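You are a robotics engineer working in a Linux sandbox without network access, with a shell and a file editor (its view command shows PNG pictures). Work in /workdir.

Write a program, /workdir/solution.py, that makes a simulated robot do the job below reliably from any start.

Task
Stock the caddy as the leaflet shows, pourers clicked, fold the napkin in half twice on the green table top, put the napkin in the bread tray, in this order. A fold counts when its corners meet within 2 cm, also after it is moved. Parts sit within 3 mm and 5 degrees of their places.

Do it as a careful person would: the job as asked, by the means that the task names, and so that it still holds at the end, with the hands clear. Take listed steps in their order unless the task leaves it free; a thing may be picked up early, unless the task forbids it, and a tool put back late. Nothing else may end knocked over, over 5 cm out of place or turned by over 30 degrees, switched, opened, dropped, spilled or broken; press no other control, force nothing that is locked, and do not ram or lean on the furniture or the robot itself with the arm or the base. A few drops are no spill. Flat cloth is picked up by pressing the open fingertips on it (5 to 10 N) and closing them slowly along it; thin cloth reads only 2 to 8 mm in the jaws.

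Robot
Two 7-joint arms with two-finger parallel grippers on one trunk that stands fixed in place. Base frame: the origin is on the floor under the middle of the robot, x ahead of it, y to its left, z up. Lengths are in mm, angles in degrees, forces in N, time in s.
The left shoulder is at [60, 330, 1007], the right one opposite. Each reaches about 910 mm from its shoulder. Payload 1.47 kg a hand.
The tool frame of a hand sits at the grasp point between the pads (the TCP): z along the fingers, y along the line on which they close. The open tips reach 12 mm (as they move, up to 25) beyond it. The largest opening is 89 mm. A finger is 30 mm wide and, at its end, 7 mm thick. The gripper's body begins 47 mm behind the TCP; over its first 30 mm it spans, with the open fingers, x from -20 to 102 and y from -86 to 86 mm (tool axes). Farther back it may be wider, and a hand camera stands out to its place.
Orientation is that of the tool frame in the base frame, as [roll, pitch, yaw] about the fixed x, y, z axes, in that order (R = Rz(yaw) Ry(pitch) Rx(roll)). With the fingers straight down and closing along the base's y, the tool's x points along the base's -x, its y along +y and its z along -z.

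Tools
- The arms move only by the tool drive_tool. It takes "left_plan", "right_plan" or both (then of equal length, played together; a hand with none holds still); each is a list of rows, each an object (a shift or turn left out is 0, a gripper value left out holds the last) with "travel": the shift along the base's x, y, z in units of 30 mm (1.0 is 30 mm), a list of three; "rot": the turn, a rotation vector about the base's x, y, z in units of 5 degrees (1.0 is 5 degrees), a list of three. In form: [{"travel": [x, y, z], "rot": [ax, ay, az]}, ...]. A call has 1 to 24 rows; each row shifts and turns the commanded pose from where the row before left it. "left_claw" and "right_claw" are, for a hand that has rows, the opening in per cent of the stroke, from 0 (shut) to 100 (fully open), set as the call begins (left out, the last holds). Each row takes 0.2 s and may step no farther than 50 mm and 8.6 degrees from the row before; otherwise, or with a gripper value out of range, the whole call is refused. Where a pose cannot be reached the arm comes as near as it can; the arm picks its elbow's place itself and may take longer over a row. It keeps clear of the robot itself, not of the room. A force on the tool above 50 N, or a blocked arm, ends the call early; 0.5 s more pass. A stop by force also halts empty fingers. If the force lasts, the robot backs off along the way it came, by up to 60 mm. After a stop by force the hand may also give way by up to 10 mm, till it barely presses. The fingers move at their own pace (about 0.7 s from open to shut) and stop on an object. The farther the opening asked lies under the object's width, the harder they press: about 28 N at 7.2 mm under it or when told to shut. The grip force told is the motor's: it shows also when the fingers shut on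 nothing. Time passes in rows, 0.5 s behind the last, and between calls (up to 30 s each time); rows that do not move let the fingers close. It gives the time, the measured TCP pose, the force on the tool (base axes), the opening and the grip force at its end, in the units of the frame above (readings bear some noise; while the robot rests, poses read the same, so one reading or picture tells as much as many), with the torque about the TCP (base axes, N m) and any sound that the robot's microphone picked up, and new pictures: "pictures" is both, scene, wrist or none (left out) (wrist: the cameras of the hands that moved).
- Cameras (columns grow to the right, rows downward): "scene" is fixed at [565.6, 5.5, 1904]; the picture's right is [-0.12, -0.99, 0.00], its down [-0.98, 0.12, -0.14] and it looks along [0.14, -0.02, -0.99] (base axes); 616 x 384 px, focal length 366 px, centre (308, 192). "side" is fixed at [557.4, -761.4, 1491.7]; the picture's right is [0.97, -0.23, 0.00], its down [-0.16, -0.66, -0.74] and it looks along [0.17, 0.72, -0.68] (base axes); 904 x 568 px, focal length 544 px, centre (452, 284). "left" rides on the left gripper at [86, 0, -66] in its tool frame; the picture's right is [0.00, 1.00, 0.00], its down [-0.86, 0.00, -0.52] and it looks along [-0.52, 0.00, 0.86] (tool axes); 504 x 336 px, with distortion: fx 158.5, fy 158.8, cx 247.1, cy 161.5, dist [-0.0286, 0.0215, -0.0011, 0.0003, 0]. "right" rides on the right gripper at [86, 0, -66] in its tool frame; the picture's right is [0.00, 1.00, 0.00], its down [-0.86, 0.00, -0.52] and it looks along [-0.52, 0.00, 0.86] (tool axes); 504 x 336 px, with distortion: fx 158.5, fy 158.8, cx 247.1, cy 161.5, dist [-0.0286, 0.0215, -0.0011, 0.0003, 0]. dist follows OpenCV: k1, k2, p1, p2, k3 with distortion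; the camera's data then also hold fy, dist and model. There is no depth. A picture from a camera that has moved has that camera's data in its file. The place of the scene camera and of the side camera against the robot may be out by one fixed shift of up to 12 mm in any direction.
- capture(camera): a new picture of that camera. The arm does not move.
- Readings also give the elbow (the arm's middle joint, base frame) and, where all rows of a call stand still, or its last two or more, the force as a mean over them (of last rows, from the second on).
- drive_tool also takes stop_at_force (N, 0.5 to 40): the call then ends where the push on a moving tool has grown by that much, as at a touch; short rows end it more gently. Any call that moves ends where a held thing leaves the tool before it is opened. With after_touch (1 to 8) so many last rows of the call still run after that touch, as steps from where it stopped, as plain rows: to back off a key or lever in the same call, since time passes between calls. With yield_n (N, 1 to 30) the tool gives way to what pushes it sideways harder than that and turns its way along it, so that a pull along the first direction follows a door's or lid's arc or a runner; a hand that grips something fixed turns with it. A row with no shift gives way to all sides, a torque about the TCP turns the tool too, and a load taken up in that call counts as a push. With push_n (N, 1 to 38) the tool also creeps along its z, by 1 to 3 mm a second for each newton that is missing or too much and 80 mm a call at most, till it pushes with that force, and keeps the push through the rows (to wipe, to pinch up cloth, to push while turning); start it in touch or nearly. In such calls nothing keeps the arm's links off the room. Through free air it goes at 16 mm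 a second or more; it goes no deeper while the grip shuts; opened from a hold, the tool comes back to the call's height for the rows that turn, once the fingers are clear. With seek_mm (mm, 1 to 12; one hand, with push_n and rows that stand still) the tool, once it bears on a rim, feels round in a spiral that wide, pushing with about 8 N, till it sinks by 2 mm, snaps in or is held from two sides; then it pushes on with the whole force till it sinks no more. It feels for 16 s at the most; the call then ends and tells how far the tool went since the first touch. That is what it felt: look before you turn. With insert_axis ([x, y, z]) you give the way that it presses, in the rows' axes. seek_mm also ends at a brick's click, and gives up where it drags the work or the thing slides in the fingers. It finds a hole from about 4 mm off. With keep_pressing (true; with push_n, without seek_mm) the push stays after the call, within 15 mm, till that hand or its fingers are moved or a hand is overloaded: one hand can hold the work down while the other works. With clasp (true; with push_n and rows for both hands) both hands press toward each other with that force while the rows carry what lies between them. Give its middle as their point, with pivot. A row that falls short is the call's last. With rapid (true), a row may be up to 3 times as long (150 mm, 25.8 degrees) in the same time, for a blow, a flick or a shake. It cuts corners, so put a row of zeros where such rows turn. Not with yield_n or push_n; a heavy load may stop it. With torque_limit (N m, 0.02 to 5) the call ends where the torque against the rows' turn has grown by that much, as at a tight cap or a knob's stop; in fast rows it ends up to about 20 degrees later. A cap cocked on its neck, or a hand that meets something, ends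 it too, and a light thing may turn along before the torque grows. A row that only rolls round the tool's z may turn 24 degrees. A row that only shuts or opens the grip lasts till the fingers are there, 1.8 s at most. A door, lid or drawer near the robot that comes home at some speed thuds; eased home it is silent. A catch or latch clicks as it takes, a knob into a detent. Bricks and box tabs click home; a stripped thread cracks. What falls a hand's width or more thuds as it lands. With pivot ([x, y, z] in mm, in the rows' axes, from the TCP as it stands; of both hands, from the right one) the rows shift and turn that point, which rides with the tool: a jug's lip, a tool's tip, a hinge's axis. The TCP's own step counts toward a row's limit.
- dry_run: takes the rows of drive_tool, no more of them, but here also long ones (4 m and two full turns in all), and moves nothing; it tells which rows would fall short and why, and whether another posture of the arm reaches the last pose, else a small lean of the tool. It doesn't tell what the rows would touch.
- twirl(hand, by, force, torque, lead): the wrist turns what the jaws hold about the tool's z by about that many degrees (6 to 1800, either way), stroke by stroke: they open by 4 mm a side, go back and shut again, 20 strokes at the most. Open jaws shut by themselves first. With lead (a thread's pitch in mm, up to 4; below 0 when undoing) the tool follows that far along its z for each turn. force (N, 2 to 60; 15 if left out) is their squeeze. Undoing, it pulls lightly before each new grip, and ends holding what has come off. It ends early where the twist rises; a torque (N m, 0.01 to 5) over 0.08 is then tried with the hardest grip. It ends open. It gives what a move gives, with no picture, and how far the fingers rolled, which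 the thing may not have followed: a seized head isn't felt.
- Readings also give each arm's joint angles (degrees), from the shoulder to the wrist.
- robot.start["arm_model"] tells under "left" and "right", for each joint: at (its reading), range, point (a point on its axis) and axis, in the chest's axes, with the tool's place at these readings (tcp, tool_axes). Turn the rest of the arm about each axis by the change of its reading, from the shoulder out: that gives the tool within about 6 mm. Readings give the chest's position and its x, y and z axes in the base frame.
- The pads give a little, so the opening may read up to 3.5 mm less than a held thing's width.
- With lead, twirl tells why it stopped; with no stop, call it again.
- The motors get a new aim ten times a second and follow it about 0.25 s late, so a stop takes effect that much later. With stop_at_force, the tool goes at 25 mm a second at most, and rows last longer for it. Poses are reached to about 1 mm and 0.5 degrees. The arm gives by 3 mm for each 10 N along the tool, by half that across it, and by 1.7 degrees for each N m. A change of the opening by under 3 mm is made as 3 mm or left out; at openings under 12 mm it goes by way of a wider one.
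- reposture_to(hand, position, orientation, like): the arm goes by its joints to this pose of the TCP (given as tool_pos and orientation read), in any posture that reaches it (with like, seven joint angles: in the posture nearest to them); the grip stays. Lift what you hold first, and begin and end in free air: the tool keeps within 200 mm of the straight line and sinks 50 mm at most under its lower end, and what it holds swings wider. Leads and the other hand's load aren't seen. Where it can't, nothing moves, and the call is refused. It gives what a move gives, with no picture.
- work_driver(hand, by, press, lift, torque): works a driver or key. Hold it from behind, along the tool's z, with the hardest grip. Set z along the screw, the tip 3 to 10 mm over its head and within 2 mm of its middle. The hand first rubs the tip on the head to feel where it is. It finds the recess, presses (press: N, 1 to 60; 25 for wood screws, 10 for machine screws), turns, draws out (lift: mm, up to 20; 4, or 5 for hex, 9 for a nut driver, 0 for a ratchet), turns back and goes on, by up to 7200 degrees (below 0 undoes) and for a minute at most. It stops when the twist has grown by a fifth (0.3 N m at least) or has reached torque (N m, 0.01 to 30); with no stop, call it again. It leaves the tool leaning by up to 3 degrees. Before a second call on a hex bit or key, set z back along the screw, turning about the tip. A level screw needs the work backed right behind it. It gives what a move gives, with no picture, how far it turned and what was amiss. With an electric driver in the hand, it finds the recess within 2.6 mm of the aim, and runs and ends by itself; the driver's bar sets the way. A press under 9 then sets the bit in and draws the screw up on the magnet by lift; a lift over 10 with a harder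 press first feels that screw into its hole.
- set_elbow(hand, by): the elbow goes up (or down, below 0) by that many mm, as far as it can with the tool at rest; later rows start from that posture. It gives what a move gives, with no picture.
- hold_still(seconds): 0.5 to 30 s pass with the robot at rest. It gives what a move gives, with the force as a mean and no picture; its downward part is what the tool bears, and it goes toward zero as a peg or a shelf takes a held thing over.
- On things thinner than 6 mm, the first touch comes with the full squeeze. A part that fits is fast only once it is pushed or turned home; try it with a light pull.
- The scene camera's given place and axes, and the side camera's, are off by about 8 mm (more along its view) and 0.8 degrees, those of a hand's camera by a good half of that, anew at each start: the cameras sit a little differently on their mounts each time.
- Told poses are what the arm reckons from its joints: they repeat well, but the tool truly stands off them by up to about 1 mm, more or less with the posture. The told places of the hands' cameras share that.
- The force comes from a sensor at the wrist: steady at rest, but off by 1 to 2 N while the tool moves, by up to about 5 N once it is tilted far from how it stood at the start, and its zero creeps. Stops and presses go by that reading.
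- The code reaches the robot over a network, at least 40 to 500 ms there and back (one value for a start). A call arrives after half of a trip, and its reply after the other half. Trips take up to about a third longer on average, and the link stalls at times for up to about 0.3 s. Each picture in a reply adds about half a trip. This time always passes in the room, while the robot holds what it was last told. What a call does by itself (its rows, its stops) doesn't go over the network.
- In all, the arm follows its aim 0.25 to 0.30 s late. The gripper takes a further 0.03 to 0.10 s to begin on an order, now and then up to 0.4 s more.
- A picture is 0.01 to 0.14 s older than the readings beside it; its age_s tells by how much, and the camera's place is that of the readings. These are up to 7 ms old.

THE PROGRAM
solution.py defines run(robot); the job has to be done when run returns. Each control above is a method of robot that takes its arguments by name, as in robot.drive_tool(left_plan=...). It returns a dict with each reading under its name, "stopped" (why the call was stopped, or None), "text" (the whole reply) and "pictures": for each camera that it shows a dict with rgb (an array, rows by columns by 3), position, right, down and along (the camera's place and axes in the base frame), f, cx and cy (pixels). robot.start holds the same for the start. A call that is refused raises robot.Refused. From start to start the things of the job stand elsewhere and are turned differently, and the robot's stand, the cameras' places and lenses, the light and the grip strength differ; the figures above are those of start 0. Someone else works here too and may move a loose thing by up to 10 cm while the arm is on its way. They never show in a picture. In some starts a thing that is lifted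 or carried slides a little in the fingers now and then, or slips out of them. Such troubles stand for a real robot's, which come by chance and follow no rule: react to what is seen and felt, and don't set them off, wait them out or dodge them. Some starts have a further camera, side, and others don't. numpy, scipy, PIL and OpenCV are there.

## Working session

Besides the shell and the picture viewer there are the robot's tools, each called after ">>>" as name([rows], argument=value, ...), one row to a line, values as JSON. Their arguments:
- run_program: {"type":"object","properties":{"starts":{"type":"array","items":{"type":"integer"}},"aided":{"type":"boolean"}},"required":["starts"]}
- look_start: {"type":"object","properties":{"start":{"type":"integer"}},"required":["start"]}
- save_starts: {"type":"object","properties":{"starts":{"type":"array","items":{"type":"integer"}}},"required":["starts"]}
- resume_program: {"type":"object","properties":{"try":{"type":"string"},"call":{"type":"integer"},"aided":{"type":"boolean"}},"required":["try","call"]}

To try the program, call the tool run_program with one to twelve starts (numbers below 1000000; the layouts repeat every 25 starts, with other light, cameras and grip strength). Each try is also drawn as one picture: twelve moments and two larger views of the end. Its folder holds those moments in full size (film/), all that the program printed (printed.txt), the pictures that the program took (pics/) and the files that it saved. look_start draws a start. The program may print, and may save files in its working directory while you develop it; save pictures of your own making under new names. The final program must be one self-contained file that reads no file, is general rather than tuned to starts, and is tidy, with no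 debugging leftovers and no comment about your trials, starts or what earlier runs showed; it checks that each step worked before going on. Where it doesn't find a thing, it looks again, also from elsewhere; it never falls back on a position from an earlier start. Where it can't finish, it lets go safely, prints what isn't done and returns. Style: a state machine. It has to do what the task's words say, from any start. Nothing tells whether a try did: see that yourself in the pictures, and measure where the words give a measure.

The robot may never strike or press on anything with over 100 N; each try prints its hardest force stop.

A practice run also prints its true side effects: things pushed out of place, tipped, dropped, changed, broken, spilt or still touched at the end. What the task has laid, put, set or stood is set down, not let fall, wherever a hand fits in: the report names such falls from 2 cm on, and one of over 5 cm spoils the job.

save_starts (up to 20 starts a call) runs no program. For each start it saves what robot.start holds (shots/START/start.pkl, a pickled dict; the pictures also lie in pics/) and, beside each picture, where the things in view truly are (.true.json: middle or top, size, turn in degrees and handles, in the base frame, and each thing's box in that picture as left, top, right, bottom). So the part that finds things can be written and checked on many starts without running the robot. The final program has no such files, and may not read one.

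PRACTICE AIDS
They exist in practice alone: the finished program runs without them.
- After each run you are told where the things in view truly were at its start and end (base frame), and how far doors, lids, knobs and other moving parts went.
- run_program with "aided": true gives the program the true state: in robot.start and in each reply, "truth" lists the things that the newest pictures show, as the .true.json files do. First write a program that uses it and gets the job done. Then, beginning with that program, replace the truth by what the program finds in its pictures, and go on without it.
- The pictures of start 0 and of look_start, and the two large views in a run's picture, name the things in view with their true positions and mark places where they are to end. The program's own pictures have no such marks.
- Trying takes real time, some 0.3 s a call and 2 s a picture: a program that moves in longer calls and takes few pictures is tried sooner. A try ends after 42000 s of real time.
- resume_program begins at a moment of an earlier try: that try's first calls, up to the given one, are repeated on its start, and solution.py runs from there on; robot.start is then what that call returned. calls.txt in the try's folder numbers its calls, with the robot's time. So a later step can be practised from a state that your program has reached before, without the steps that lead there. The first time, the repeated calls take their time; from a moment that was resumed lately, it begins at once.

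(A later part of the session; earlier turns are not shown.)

>>> run_program(starts=[174,175,176,177,178,179,180,181,182,183,184,185])

```text
start 174: the program ran to its end; ended at 631 s after 474 calls; force stops 0; side effects: none; picture: runs/032_start174/film.png
truly, at the start (base frame, mm): oil bottle middle [673.0, -163.0, 790.0], turned -103.0 degrees; number stand middle [684.0, -276.0, 800.0], turned -118.0 degrees; vinegar bottle middle [740.0, -361.0, 790.0], turned -101.0 degrees; salt shaker middle [601.0, -146.0, 772.0], turned -91.0 degrees; toothpick pot middle [625.0, -377.0, 767.0], turned -117.0 degrees; pepper shaker middle [610.0, -236.0, 772.0], turned -97.0 degrees; toothpick cover middle [624.0, -299.0, 756.0], turned -82.0 degrees; table number middle [549.0, -386.0, 769.0], turned -112.0 degrees; pourer middle [527.0, -134.0, 760.0], turned -80.0 degrees; pourer middle [531.0, -213.0, 760.0], turned -78.0 degrees; napkin middle [735.0, 99.0, 740.0], its own corners [[561.0, 279.0, 741.0], [559.0, -65.0, 741.0], [900.0, -73.0, 741.0], [903.0, 270.0, 741.0]], 100% lying open; green table top top [925.0, 100.0, 740.0], turned -90.0 degrees; bread tray top [750.0, 485.0, 746.0], turned -67.0 degrees
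truly, at the end (base frame, mm): oil bottle middle [838.0, -165.0, 798.0], turned -136.0 degrees; number stand middle [837.0, -224.0, 808.0], turned -124.0 degrees; vinegar bottle middle [838.0, -284.0, 798.0], turned -81.0 degrees; salt shaker middle [776.0, -165.0, 780.0], turned -120.0 degrees; toothpick pot middle [777.0, -224.0, 775.0], turned -122.0 degrees; pepper shaker middle [777.0, -285.0, 780.0], turned -98.0 degrees; toothpick cover middle [777.0, -224.0, 792.0], turned -115.0 degrees; table number middle [837.0, -224.0, 879.0], turned -89.0 degrees; pourer middle [838.0, -284.0, 858.0], turned -32.0 degrees; pourer middle [838.0, -165.0, 858.0], turned -119.0 degrees; napkin middle [750.0, 477.0, 752.0], its own corners [[703.0, 377.0, 747.0], [703.0, 385.0, 748.0], [701.0, 384.0, 756.0], [698.0, 378.0, 747.0]], 26% lying open; green table top top [925.0, 100.0, 740.0], turned -90.0 degrees; bread tray top [750.0, 485.0, 746.0], turned -67.0 degrees; bread tray middle [750.0, 485.0, 757.0], turned -67.0 degrees
The caddy is stocked, and the napkin lies folded in the bread tray.

start 175: the program ran to its end; ended at 713 s after 446 calls; force stops 0; side effects: none; picture: runs/032_start175/film.png
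truly, at the start (base frame, mm): oil bottle middle [706.0, -123.0, 790.0], turned -102.0 degrees; number stand middle [679.0, -226.0, 800.0], turned -114.0 degrees; vinegar bottle middle [758.0, -397.0, 790.0], turned -83.0 degrees; salt shaker middle [623.0, -99.0, 772.0], turned -64.0 degrees; toothpick pot middle [645.0, -377.0, 767.0], turned -102.0 degrees; pepper shaker middle [618.0, -257.0, 772.0], turned -88.0 degrees; toothpick cover middle [543.0, -253.0, 756.0], turned -99.0 degrees; table number middle [658.0, -436.0, 769.0], turned -109.0 degrees; pourer middle [626.0, -168.0, 760.0], turned -90.0 degrees; pourer middle [554.0, -150.0, 760.0], turned -65.0 degrees; napkin middle [735.0, 99.0, 740.0], its own corners [[561.0, 279.0, 741.0], [559.0, -65.0, 741.0], [900.0, -73.0, 741.0], [903.0, 270.0, 741.0]], 100% lying open; green table top top [925.0, 100.0, 740.0], turned -90.0 degrees; bread tray top [760.0, 420.0, 746.0], turned -80.0 degrees
truly, at the end (base frame, mm): oil bottle middle [838.0, -164.0, 798.0], turned -138.0 degrees; number stand middle [839.0, -224.0, 808.0], turned -124.0 degrees; vinegar bottle middle [839.0, -285.0, 798.0], turned -59.0 degrees; salt shaker middle [778.0, -165.0, 780.0], turned -95.0 degrees; toothpick pot middle [777.0, -224.0, 775.0], turned -106.0 degrees; pepper shaker middle [777.0, -285.0, 780.0], turned -87.0 degrees; toothpick cover middle [777.0, -224.0, 792.0], turned -106.0 degrees; table number middle [839.0, -224.0, 879.0], turned -90.0 degrees; pourer middle [839.0, -285.0, 858.0], turned -83.0 degrees; pourer middle [838.0, -164.0, 858.0], turned -105.0 degrees; napkin middle [747.0, 413.0, 750.0], its own corners [[683.0, 325.0, 747.0], [687.0, 327.0, 749.0], [686.0, 328.0, 751.0], [677.0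, 333.0, 747.0]], 26% lying open; green table top top [925.0, 100.0, 740.0], turned -90.0 degrees; bread tray top [760.0, 420.0, 746.0], turned -80.0 degrees; bread tray middle [760.0, 420.0, 757.0], turned -80.0 degrees
The caddy is stocked, and the napkin lies folded in the bread tray.

start 176: the program ran to its end; ended at 841 s after 543 calls; force stops 0; side effects: none; picture: runs/032_start176/film.png
truly, at the start (base frame, mm): oil bottle middle [688.0, -119.0, 790.0], turned -58.0 degrees; number stand middle [693.0, -235.0, 800.0], turned -97.0 degrees; vinegar bottle middle [680.0, -325.0, 790.0], turned -113.0 degrees; salt shaker middle [600.0, -109.0, 772.0], turned -78.0 degrees; toothpick pot middle [682.0, -391.0, 767.0], turned -113.0 degrees; pepper shaker middle [609.0, -238.0, 772.0], turned -92.0 degrees; toothpick cover middle [543.0, -265.0, 756.0], turned -79.0 degrees; table number middle [591.0, -366.0, 769.0], turned -98.0 degrees; pourer middle [532.0, -54.0, 760.0], turned -73.0 degrees; pourer middle [606.0, -174.0, 760.0], turned -69.0 degrees; napkin middle [735.0, 99.0, 740.0], its own corners [[561.0, 279.0, 741.0], [559.0, -65.0, 741.0], [900.0, -73.0, 741.0], [903.0, 270.0, 741.0]], 100% lying open; green table top top [925.0, 100.0, 740.0], turned -90.0 degrees; bread tray top [699.0, 458.0, 746.0], turned -95.0 degrees
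truly, at the end (base frame, mm): oil bottle middle [838.0, -164.0, 798.0], turned -94.0 degrees; number stand middle [838.0, -224.0, 808.0], turned -105.0 degrees; vinegar bottle middle [838.0, -286.0, 798.0], turned 42.0 degrees; salt shaker middle [777.0, -164.0, 780.0], turned -110.0 degrees; toothpick pot middle [777.0, -224.0, 775.0], turned -114.0 degrees; pepper shaker middle [777.0, -285.0, 780.0], turned -92.0 degrees; toothpick cover middle [777.0, -224.0, 792.0], turned -85.0 degrees; table number middle [838.0, -224.0, 879.0], turned -90.0 degrees; pourer middle [838.0, -164.0, 858.0], turned -118.0 degrees; pourer middle [838.0, -286.0, 858.0], turned -113.0 degrees; napkin middle [690.0, 452.0, 750.0], its own corners [[606.0, 379.0, 747.0], [610.0, 381.0, 748.0], [609.0, 385.0, 750.0], [605.0, 386.0, 747.0]], 26% lying open; green table top top [925.0, 100.0, 740.0], turned -90.0 degrees; bread tray top [699.0, 458.0, 746.0], turned -95.0 degrees; bread tray middle [699.0, 458.0, 757.0], turned -95.0 degrees
The vinegar bottle has left the jaws.
The vinegar bottle has to be stood up.
The vinegar bottle has slid in the jaws.
The caddy is stocked, and the napkin lies folded in the bread tray.

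start 177: the program ran to its end; ended at 625 s after 467 calls; force stops 0; side effects: none; picture: runs/032_start177/film.png
truly, at the start (base frame, mm): oil bottle middle [684.0, -150.0, 790.0], turned -110.0 degrees; number stand middle [689.0, -235.0, 800.0], turned -101.0 degrees; vinegar bottle middle [701.0, -313.0, 790.0], turned -85.0 degrees; salt shaker middle [605.0, -158.0, 772.0], turned -121.0 degrees; toothpick pot middle [629.0, -294.0, 767.0], turned -70.0 degrees; pepper shaker middle [616.0, -231.0, 772.0], turned -91.0 degrees; toothpick cover middle [547.0, -262.0, 756.0], turned -81.0 degrees; table number middle [580.0, -384.0, 769.0], turned -102.0 degrees; pourer middle [551.0, -112.0, 760.0], turned -89.0 degrees; pourer middle [530.0, -165.0, 760.0], turned -88.0 degrees; napkin middle [735.0, 99.0, 740.0], its own corners [[561.0, 279.0, 741.0], [559.0, -65.0, 741.0], [900.0, -73.0, 741.0], [903.0, 270.0, 741.0]], 100% lying open; green table top top [925.0, 100.0, 740.0], turned -90.0 degrees; bread tray top [758.0, 450.0, 746.0], turned -61.0 degrees
truly, at the end (base frame, mm): oil bottle middle [839.0, -165.0, 798.0], turned -143.0 degrees; number stand middle [837.0, -226.0, 808.0], turned -106.0 degrees; vinegar bottle middle [838.0, -285.0, 798.0], turned -68.0 degrees; salt shaker middle [777.0, -166.0, 780.0], turned -137.0 degrees; toothpick pot middle [777.0, -226.0, 775.0], turned -104.0 degrees; pepper shaker middle [777.0, -286.0, 780.0], turned -92.0 degrees; toothpick cover middle [777.0, -226.0, 792.0], turned -88.0 degrees; table number middle [837.0, -226.0, 879.0], turned -90.0 degrees; pourer middle [839.0, -165.0, 858.0], turned -127.0 degrees; pourer middle [838.0, -285.0, 858.0], turned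 -72.0 degrees; napkin middle [756.0, 453.0, 750.0], its own corners [[723.0, 342.0, 748.0], [725.0, 345.0, 749.0], [727.0, 346.0, 750.0], [721.0, 346.0, 747.0]], 26% lying open; green table top top [925.0, 100.0, 740.0], turned -90.0 degrees; bread tray top [758.0, 450.0, 746.0], turned -61.0 degrees; bread tray middle [758.0, 450.0, 757.0], turned -61.0 degrees
The number stand has slid in the jaws.
The caddy is stocked, and the napkin lies folded in the bread tray.

start 178: the program ran to its end; ended at 786 s after 485 calls; force stops 0; side effects: none; picture: runs/032_start178/film.png
truly, at the start (base frame, mm): oil bottle middle [683.0, -133.0, 790.0], turned -88.0 degrees; number stand middle [682.0, -261.0, 800.0], turned -76.0 degrees; vinegar bottle middle [764.0, -376.0, 790.0], turned -102.0 degrees; salt shaker middle [625.0, -149.0, 772.0], turned -98.0 degrees; toothpick pot middle [671.0, -358.0, 767.0], turned -83.0 degrees; pepper shaker middle [613.0, -246.0, 772.0], turned -96.0 degrees; toothpick cover middle [543.0, -240.0, 756.0], turned -103.0 degrees; table number middle [596.0, -400.0, 769.0], turned -79.0 degrees; pourer middle [627.0, -92.0, 760.0], turned -118.0 degrees; pourer middle [544.0, -128.0, 760.0], turned -58.0 degrees; napkin middle [735.0, 99.0, 740.0], its own corners [[561.0, 279.0, 741.0], [559.0, -65.0, 741.0], [900.0, -73.0, 741.0], [903.0, 270.0, 741.0]], 100% lying open; green table top top [925.0, 100.0, 740.0], turned -90.0 degrees; bread tray top [765.0, 440.0, 746.0], turned -75.0 degrees
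truly, at the end (base frame, mm): oil bottle middle [837.0, -164.0, 798.0], turned -123.0 degrees; number stand middle [837.0, -224.0, 808.0], turned -82.0 degrees; vinegar bottle middle [837.0, -284.0, 798.0], turned -81.0 degrees; salt shaker middle [776.0, -164.0, 780.0], turned -126.0 degrees; toothpick pot middle [777.0, -224.0, 775.0], turned -89.0 degrees; pepper shaker middle [777.0, -284.0, 780.0], turned -95.0 degrees; toothpick cover middle [777.0, -224.0, 792.0], turned -107.0 degrees; table number middle [838.0, -224.0, 879.0], turned -90.0 degrees; pourer middle [837.0, -284.0, 858.0], turned -24.0 degrees; pourer middle [837.0, -164.0, 858.0], turned -98.0 degrees; napkin middle [754.0, 430.0, 752.0], its own corners [[696.0, 339.0, 747.0], [703.0, 341.0, 749.0], [700.0, 340.0, 750.0], [690.0, 341.0, 747.0]], 24% lying open; green table top top [925.0, 100.0, 740.0], turned -90.0 degrees; bread tray top [765.0, 440.0, 746.0], turned -75.0 degrees; bread tray middle [765.0, 440.0, 757.0], turned -75.0 degrees
The caddy is stocked, and the napkin lies folded in the bread tray.

start 179: the program ran to its end; ended at 750 s after 461 calls; force stops 0; side effects: none; picture: runs/032_start179/film.png
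truly, at the start (base frame, mm): oil bottle middle [675.0, -139.0, 790.0], turned -67.0 degrees; number stand middle [704.0, -211.0, 800.0], turned -106.0 degrees; vinegar bottle middle [691.0, -348.0, 790.0], turned -100.0 degrees; salt shaker middle [609.0, -137.0, 772.0], turned -83.0 degrees; toothpick pot middle [621.0, -260.0, 767.0], turned -106.0 degrees; pepper shaker middle [678.0, -285.0, 772.0], turned -95.0 degrees; toothpick cover middle [545.0, -236.0, 756.0], turned -103.0 degrees; table number middle [552.0, -400.0, 769.0], turned -77.0 degrees; pourer middle [526.0, -97.0, 760.0], turned -83.0 degrees; pourer middle [546.0, -164.0, 760.0], turned -88.0 degrees; napkin middle [735.0, 99.0, 740.0], its own corners [[561.0, 279.0, 741.0], [559.0, -65.0, 741.0], [900.0, -73.0, 741.0], [903.0, 270.0, 741.0]], 100% lying open; green table top top [925.0, 100.0, 740.0], turned -90.0 degrees; bread tray top [721.0, 447.0, 746.0], turned -98.0 degrees; bread tray middle [721.0, 447.0, 757.0], turned -98.0 degrees
truly, at the end (base frame, mm): oil bottle middle [838.0, -164.0, 798.0], turned -102.0 degrees; number stand middle [838.0, -225.0, 808.0], turned -116.0 degrees; vinegar bottle middle [840.0, -284.0, 798.0], turned -31.0 degrees; salt shaker middle [778.0, -164.0, 780.0], turned -112.0 degrees; toothpick pot middle [778.0, -224.0, 775.0], turned -122.0 degrees; pepper shaker middle [777.0, -284.0, 780.0], turned -90.0 degrees; toothpick cover middle [779.0, -224.0, 792.0], turned -113.0 degrees; table number middle [838.0, -225.0, 879.0], turned -89.0 degrees; pourer middle [840.0, -284.0, 858.0], turned -83.0 degrees; pourer middle [838.0, -164.0, 858.0], turned -134.0 degrees; napkin middle [718.0, 447.0, 750.0], its own corners [[630.0, 377.0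, 748.0], [634.0, 379.0, 749.0], [632.0, 380.0, 753.0], [631.0, 380.0, 747.0]], 27% lying open; green table top top [925.0, 100.0, 740.0], turned -90.0 degrees; bread tray top [721.0, 447.0, 746.0], turned -98.0 degrees; bread tray middle [721.0, 447.0, 757.0], turned -98.0 degrees
The caddy is stocked, and the napkin lies folded in the bread tray.

start 180: the program ran to its end; ended at 593 s after 455 calls; force stops 0; side effects: none; picture: runs/032_start180/film.png
truly, at the start (base frame, mm): oil bottle middle [689.0, -120.0, 790.0], turned -99.0 degrees; number stand middle [696.0, -189.0, 800.0], turned -60.0 degrees; vinegar bottle middle [741.0, -389.0, 790.0], turned -87.0 degrees; salt shaker middle [604.0, -99.0, 772.0], turned -99.0 degrees; toothpick pot middle [635.0, -391.0, 767.0], turned -84.0 degrees; pepper shaker middle [622.0, -223.0, 772.0], turned -94.0 degrees; toothpick cover middle [611.0, -289.0, 756.0], turned -111.0 degrees; table number middle [562.0, -402.0, 769.0], turned -117.0 degrees; pourer middle [547.0, -144.0, 760.0], turned -106.0 degrees; pourer middle [602.0, -173.0, 760.0], turned -99.0 degrees; napkin middle [735.0, 99.0, 740.0], its own corners [[561.0, 279.0, 741.0], [559.0, -65.0, 741.0], [900.0, -73.0, 741.0], [903.0, 270.0, 741.0]], 100% lying open; green table top top [925.0, 100.0, 740.0], turned -90.0 degrees; bread tray top [751.0, 496.0, 746.0], turned -60.0 degrees
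truly, at the end (base frame, mm): oil bottle middle [839.0, -166.0, 798.0], turned -136.0 degrees; number stand middle [838.0, -225.0, 808.0], turned -73.0 degrees; vinegar bottle middle [839.0, -285.0, 798.0], turned -63.0 degrees; salt shaker middle [778.0, -166.0, 780.0], turned -131.0 degrees; toothpick pot middle [777.0, -225.0, 775.0], turned -87.0 degrees; pepper shaker middle [777.0, -286.0, 780.0], turned -96.0 degrees; toothpick cover middle [777.0, -224.0, 792.0], turned -115.0 degrees; table number middle [838.0, -225.0, 879.0], turned -90.0 degrees; pourer middle [839.0, -165.0, 858.0], turned -148.0 degrees; pourer middle [839.0, -285.0, 858.0], turned -85.0 degrees; napkin middle [741.0, 490.0, 750.0], its own corners [[714.0, 381.0, 747.0], [717.0, 386.0, 748.0], [717.0, 389.0, 749.0], [712.0, 383.0, 747.0]], 27% lying open; green table top top [925.0, 100.0, 740.0], turned -90.0 degrees; bread tray top [751.0, 496.0, 746.0], turned -60.0 degrees; bread tray middle [751.0, 496.0, 757.0], turned -60.0 degrees
The caddy is stocked, and the napkin lies folded in the bread tray.

start 181: the program ran to its end; ended at 686 s after 470 calls; force stops 0; side effects: none; picture: runs/032_start181/film.png
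truly, at the start (base frame, mm): oil bottle middle [675.0, -168.0, 790.0], turned -110.0 degrees; number stand middle [693.0, -234.0, 800.0], turned -87.0 degrees; vinegar bottle middle [683.0, -303.0, 790.0], turned -126.0 degrees; salt shaker middle [605.0, -148.0, 772.0], turned -107.0 degrees; toothpick pot middle [674.0, -369.0, 767.0], turned -85.0 degrees; pepper shaker middle [609.0, -225.0, 772.0], turned -90.0 degrees; toothpick cover middle [598.0, -297.0, 756.0], turned -83.0 degrees; table number middle [660.0, -442.0, 769.0], turned -125.0 degrees; pourer middle [536.0, -131.0, 760.0], turned -65.0 degrees; pourer middle [669.0, -103.0, 760.0], turned -117.0 degrees; napkin middle [735.0, 99.0, 740.0], its own corners [[561.0, 279.0, 741.0], [559.0, -65.0, 741.0], [900.0, -73.0, 741.0], [903.0, 270.0, 741.0]], 100% lying open; green table top top [925.0, 100.0, 740.0], turned -90.0 degrees; bread tray top [697.0, 468.0, 746.0], turned -57.0 degrees; cruet caddy middle [810.0, -225.0, 751.0], turned -90.0 degrees
truly, at the end (base frame, mm): oil bottle middle [838.0, -165.0, 798.0], turned -142.0 degrees; number stand middle [837.0, -225.0, 808.0], turned -97.0 degrees; vinegar bottle middle [838.0, -284.0, 798.0], turned -111.0 degrees; salt shaker middle [776.0, -164.0, 780.0], turned -125.0 degrees; toothpick pot middle [777.0, -224.0, 775.0], turned -89.0 degrees; pepper shaker middle [776.0, -285.0, 780.0], turned -92.0 degrees; toothpick cover middle [777.0, -225.0, 792.0], turned -87.0 degrees; table number middle [838.0, -225.0, 879.0], turned -90.0 degrees; pourer middle [838.0, -165.0, 858.0], turned -106.0 degrees; pourer middle [838.0, -284.0, 858.0], turned -111.0 degrees; napkin middle [689.0, 477.0, 750.0], its own corners [[580.0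, 493.0, 747.0], [584.0, 494.0, 749.0], [586.0, 495.0, 755.0], [584.0, 500.0, 747.0]], 26% lying open; green table top top [925.0, 100.0, 740.0], turned -90.0 degrees; bread tray top [697.0, 468.0, 746.0], turned -57.0 degrees; bread tray middle [697.0, 468.0, 757.0], turned -57.0 degrees
The caddy is stocked, and the napkin lies folded in the bread tray.

start 182: the program ran to its end; ended at 612 s after 452 calls; force stops 0; side effects: none; picture: runs/032_start182/film.png
truly, at the start (base frame, mm): oil bottle middle [693.0, -120.0, 790.0], turned -74.0 degrees; number stand middle [675.0, -200.0, 800.0], turned -77.0 degrees; vinegar bottle middle [770.0, -376.0, 790.0], turned -105.0 degrees; salt shaker middle [623.0, -131.0, 772.0], turned -104.0 degrees; toothpick pot middle [634.0, -377.0, 767.0], turned -91.0 degrees; pepper shaker middle [709.0, -285.0, 772.0], turned -106.0 degrees; toothpick cover middle [625.0, -313.0, 756.0], turned -63.0 degrees; table number middle [569.0, -405.0, 769.0], turned -92.0 degrees; pourer middle [527.0, -85.0, 760.0], turned -101.0 degrees; pourer middle [579.0, -225.0, 760.0], turned -83.0 degrees; napkin middle [735.0, 99.0, 740.0], its own corners [[561.0, 279.0, 741.0], [559.0, -65.0, 741.0], [900.0, -73.0, 741.0], [903.0, 270.0, 741.0]], 100% lying open; green table top top [925.0, 100.0, 740.0], turned -90.0 degrees; bread tray top [748.0, 453.0, 746.0], turned -122.0 degrees; cruet caddy middle [810.0, -225.0, 751.0], turned -90.0 degrees
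truly, at the end (base frame, mm): oil bottle middle [839.0, -164.0, 798.0], turned -110.0 degrees; number stand middle [837.0, -224.0, 808.0], turned -89.0 degrees; vinegar bottle middle [839.0, -284.0, 798.0], turned -84.0 degrees; salt shaker middle [777.0, -164.0, 780.0], turned -133.0 degrees; toothpick pot middle [778.0, -224.0, 775.0], turned -95.0 degrees; pepper shaker middle [777.0, -284.0, 780.0], turned -101.0 degrees; toothpick cover middle [777.0, -224.0, 792.0], turned -65.0 degrees; table number middle [837.0, -224.0, 879.0], turned -90.0 degrees; pourer middle [839.0, -284.0, 858.0], turned -103.0 degrees; pourer middle [839.0, -164.0, 858.0], turned -125.0 degrees; napkin middle [737.0, 455.0, 750.0], its own corners [[630.0, 432.0, 747.0], [635.0, 432.0, 748.0], [634.0, 434.0, 752.0], [629.0, 437.0, 747.0]], 26% lying open; green table top top [925.0, 100.0, 740.0], turned -90.0 degrees; bread tray top [748.0, 453.0, 746.0], turned -122.0 degrees; bread tray middle [748.0, 453.0, 757.0], turned -122.0 degrees
The caddy is stocked, and the napkin lies folded in the bread tray.

start 183: the program ran to its end; ended at 360 s after 264 calls; force stops 0; side effects: none; picture: runs/032_start183/film.png
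truly, at the start (base frame, mm): oil bottle middle [701.0, -128.0, 790.0], turned -67.0 degrees; number stand middle [706.0, -209.0, 800.0], turned -123.0 degrees; vinegar bottle middle [694.0, -297.0, 790.0], turned -63.0 degrees; salt shaker middle [610.0, -98.0, 772.0], turned -101.0 degrees; toothpick pot middle [705.0, -415.0, 767.0], turned -119.0 degrees; pepper shaker middle [635.0, -216.0, 772.0], turned -80.0 degrees; toothpick cover middle [558.0, -262.0, 756.0], turned -69.0 degrees; table number middle [596.0, -332.0, 769.0], turned -78.0 degrees; pourer middle [627.0, -158.0, 760.0], turned -99.0 degrees; pourer middle [575.0, -158.0, 760.0], turned -92.0 degrees; napkin middle [735.0, 99.0, 740.0], its own corners [[561.0, 279.0, 741.0], [559.0, -65.0, 741.0], [900.0, -73.0, 741.0], [903.0, 270.0, 741.0]], 100% lying open; green table top top [925.0, 100.0, 740.0], turned -90.0 degrees; bread tray top [702.0, 464.0, 746.0], turned -59.0 degrees
truly, at the end (base frame, mm): oil bottle middle [838.0, -165.0, 798.0], turned -96.0 degrees; number stand middle [839.0, -224.0, 808.0], turned -133.0 degrees; vinegar bottle middle [839.0, -284.0, 798.0], turned -51.0 degrees; salt shaker middle [610.0, -98.0, 772.0], turned -101.0 degrees; toothpick pot middle [705.0, -415.0, 767.0], turned -119.0 degrees; pepper shaker middle [635.0, -216.0, 772.0], turned -80.0 degrees; toothpick cover middle [558.0, -262.0, 756.0], turned -69.0 degrees; table number middle [839.0, -224.0, 879.0], turned -89.0 degrees; pourer middle [842.0, -282.0, 861.0], turned -2.0 degrees; pourer middle [838.0, -165.0, 858.0], turned -120.0 degrees; napkin middle [735.0, 99.0, 740.0], its own corners [[561.0, 279.0, 741.0], [559.0, -65.0, 741.0], [900.0, -73.0, 741.0], [903.0, 270.0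, 741.0]], 100% lying open; green table top top [925.0, 100.0, 740.0], turned -90.0 degrees; bread tray top [702.0, 464.0, 746.0], turned -59.0 degrees; cruet caddy middle [811.0, -225.0, 751.0], turned -90.0 degrees; leaflet middle [1064.0, -154.0, 873.0], turned -89.0 degrees; bread tray middle [702.0, 464.0, 757.0], turned -59.0 degrees
Stopped: could not click the pourer. Not done: the pourer (back right), the toothpick pot (front middle), the toothpick cover (front middle), the salt shaker (front left), the pepper shaker (front right), the first fold, the second fold, laying the napkin in the tray

start 184: the program ran to its end; ended at 600 s after 453 calls; force stops 0; side effects: none; picture: runs/032_start184/film.png
truly, at the start (base frame, mm): oil bottle middle [677.0, -164.0, 790.0], turned -106.0 degrees; number stand middle [694.0, -274.0, 800.0], turned -79.0 degrees; vinegar bottle middle [767.0, -370.0, 790.0], turned -77.0 degrees; salt shaker middle [612.0, -141.0, 772.0], turned -99.0 degrees; toothpick pot middle [630.0, -248.0, 767.0], turned -99.0 degrees; pepper shaker middle [696.0, -355.0, 772.0], turned -82.0 degrees; toothpick cover middle [629.0, -332.0, 756.0], turned -96.0 degrees; table number middle [575.0, -419.0, 769.0], turned -93.0 degrees; pourer middle [538.0, -122.0, 760.0], turned -71.0 degrees; pourer middle [571.0, -288.0, 760.0], turned -107.0 degrees; napkin middle [735.0, 99.0, 740.0], its own corners [[561.0, 279.0, 741.0], [559.0, -65.0, 741.0], [900.0, -73.0, 741.0], [903.0, 270.0, 741.0]], 100% lying open; green table top top [925.0, 100.0, 740.0], turned -90.0 degrees; bread tray top [761.0, 437.0, 746.0], turned -90.0 degrees
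truly, at the end (base frame, mm): oil bottle middle [839.0, -164.0, 798.0], turned -139.0 degrees; number stand middle [837.0, -224.0, 808.0], turned -84.0 degrees; vinegar bottle middle [837.0, -284.0, 798.0], turned -55.0 degrees; salt shaker middle [612.0, -141.0, 772.0], turned -99.0 degrees; toothpick pot middle [777.0, -224.0, 775.0], turned -116.0 degrees; pepper shaker middle [696.0, -355.0, 772.0], turned -82.0 degrees; toothpick cover middle [777.0, -224.0, 792.0], turned -96.0 degrees; table number middle [837.0, -224.0, 879.0], turned -90.0 degrees; pourer middle [837.0, -284.0, 858.0], turned -73.0 degrees; pourer middle [839.0, -164.0, 858.0], turned -130.0 degrees; napkin middle [735.0, 99.0, 740.0], its own corners [[561.0, 279.0, 741.0], [559.0, -65.0, 741.0], [900.0, -73.0, 741.0], [903.0, 270.0, 741.0]], 100% lying open; green table top top [925.0, 100.0, 740.0], turned -90.0 degrees; bread tray top [761.0, 437.0, 746.0], turned -90.0 degrees; cruet caddy middle [810.0, -225.0, 751.0], turned -90.0 degrees; bread tray middle [761.0, 437.0, 757.0], turned -90.0 degrees
Stopped: could not find the salt shaker. Not done: the salt shaker (front left), the pepper shaker (front right), the first fold, the second fold, laying the napkin in the tray

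start 185: the program ran to its end; ended at 767 s after 465 calls; force stops 0; side effects: none; picture: runs/032_start185/film.png
truly, at the start (base frame, mm): oil bottle middle [704.0, -147.0, 790.0], turned -105.0 degrees; number stand middle [694.0, -216.0, 800.0], turned -94.0 degrees; vinegar bottle middle [686.0, -330.0, 790.0], turned -77.0 degrees; salt shaker middle [599.0, -95.0, 772.0], turned -77.0 degrees; toothpick pot middle [736.0, -406.0, 767.0], turned -81.0 degrees; pepper shaker middle [626.0, -204.0, 772.0], turned -115.0 degrees; toothpick cover middle [536.0, -270.0, 756.0], turned -80.0 degrees; table number middle [586.0, -377.0, 769.0], turned -59.0 degrees; pourer middle [540.0, -77.0, 760.0], turned -75.0 degrees; pourer middle [624.0, -270.0, 760.0], turned -121.0 degrees; napkin middle [735.0, 99.0, 740.0], its own corners [[561.0, 279.0, 741.0], [559.0, -65.0, 741.0], [900.0, -73.0, 741.0], [903.0, 270.0, 741.0]], 100% lying open; green table top top [925.0, 100.0, 740.0], turned -90.0 degrees; bread tray top [658.0, 450.0, 746.0], turned -102.0 degrees
truly, at the end (base frame, mm): oil bottle middle [839.0, -164.0, 798.0], turned -139.0 degrees; number stand middle [838.0, -225.0, 808.0], turned -103.0 degrees; vinegar bottle middle [837.0, -285.0, 798.0], turned -57.0 degrees; salt shaker middle [777.0, -166.0, 780.0], turned -109.0 degrees; toothpick pot middle [778.0, -225.0, 775.0], turned -83.0 degrees; pepper shaker middle [778.0, -286.0, 780.0], turned -118.0 degrees; toothpick cover middle [777.0, -225.0, 792.0], turned -87.0 degrees; table number middle [838.0, -225.0, 879.0], turned -90.0 degrees; pourer middle [839.0, -164.0, 858.0], turned -128.0 degrees; pourer middle [837.0, -285.0, 858.0], turned -103.0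 degrees; napkin middle [644.0, 447.0, 750.0], its own corners [[551.0, 385.0, 747.0], [558.0, 386.0, 748.0], [556.0, 389.0, 749.0], [551.0, 390.0, 747.0]], 26% lying open; green table top top [925.0, 100.0, 740.0], turned -90.0 degrees; bread tray top [658.0, 450.0, 746.0], turned -102.0 degrees; bread tray middle [658.0, 450.0, 757.0], turned -102.0 degrees
The caddy is stocked, and the napkin lies folded in the bread tray.
```

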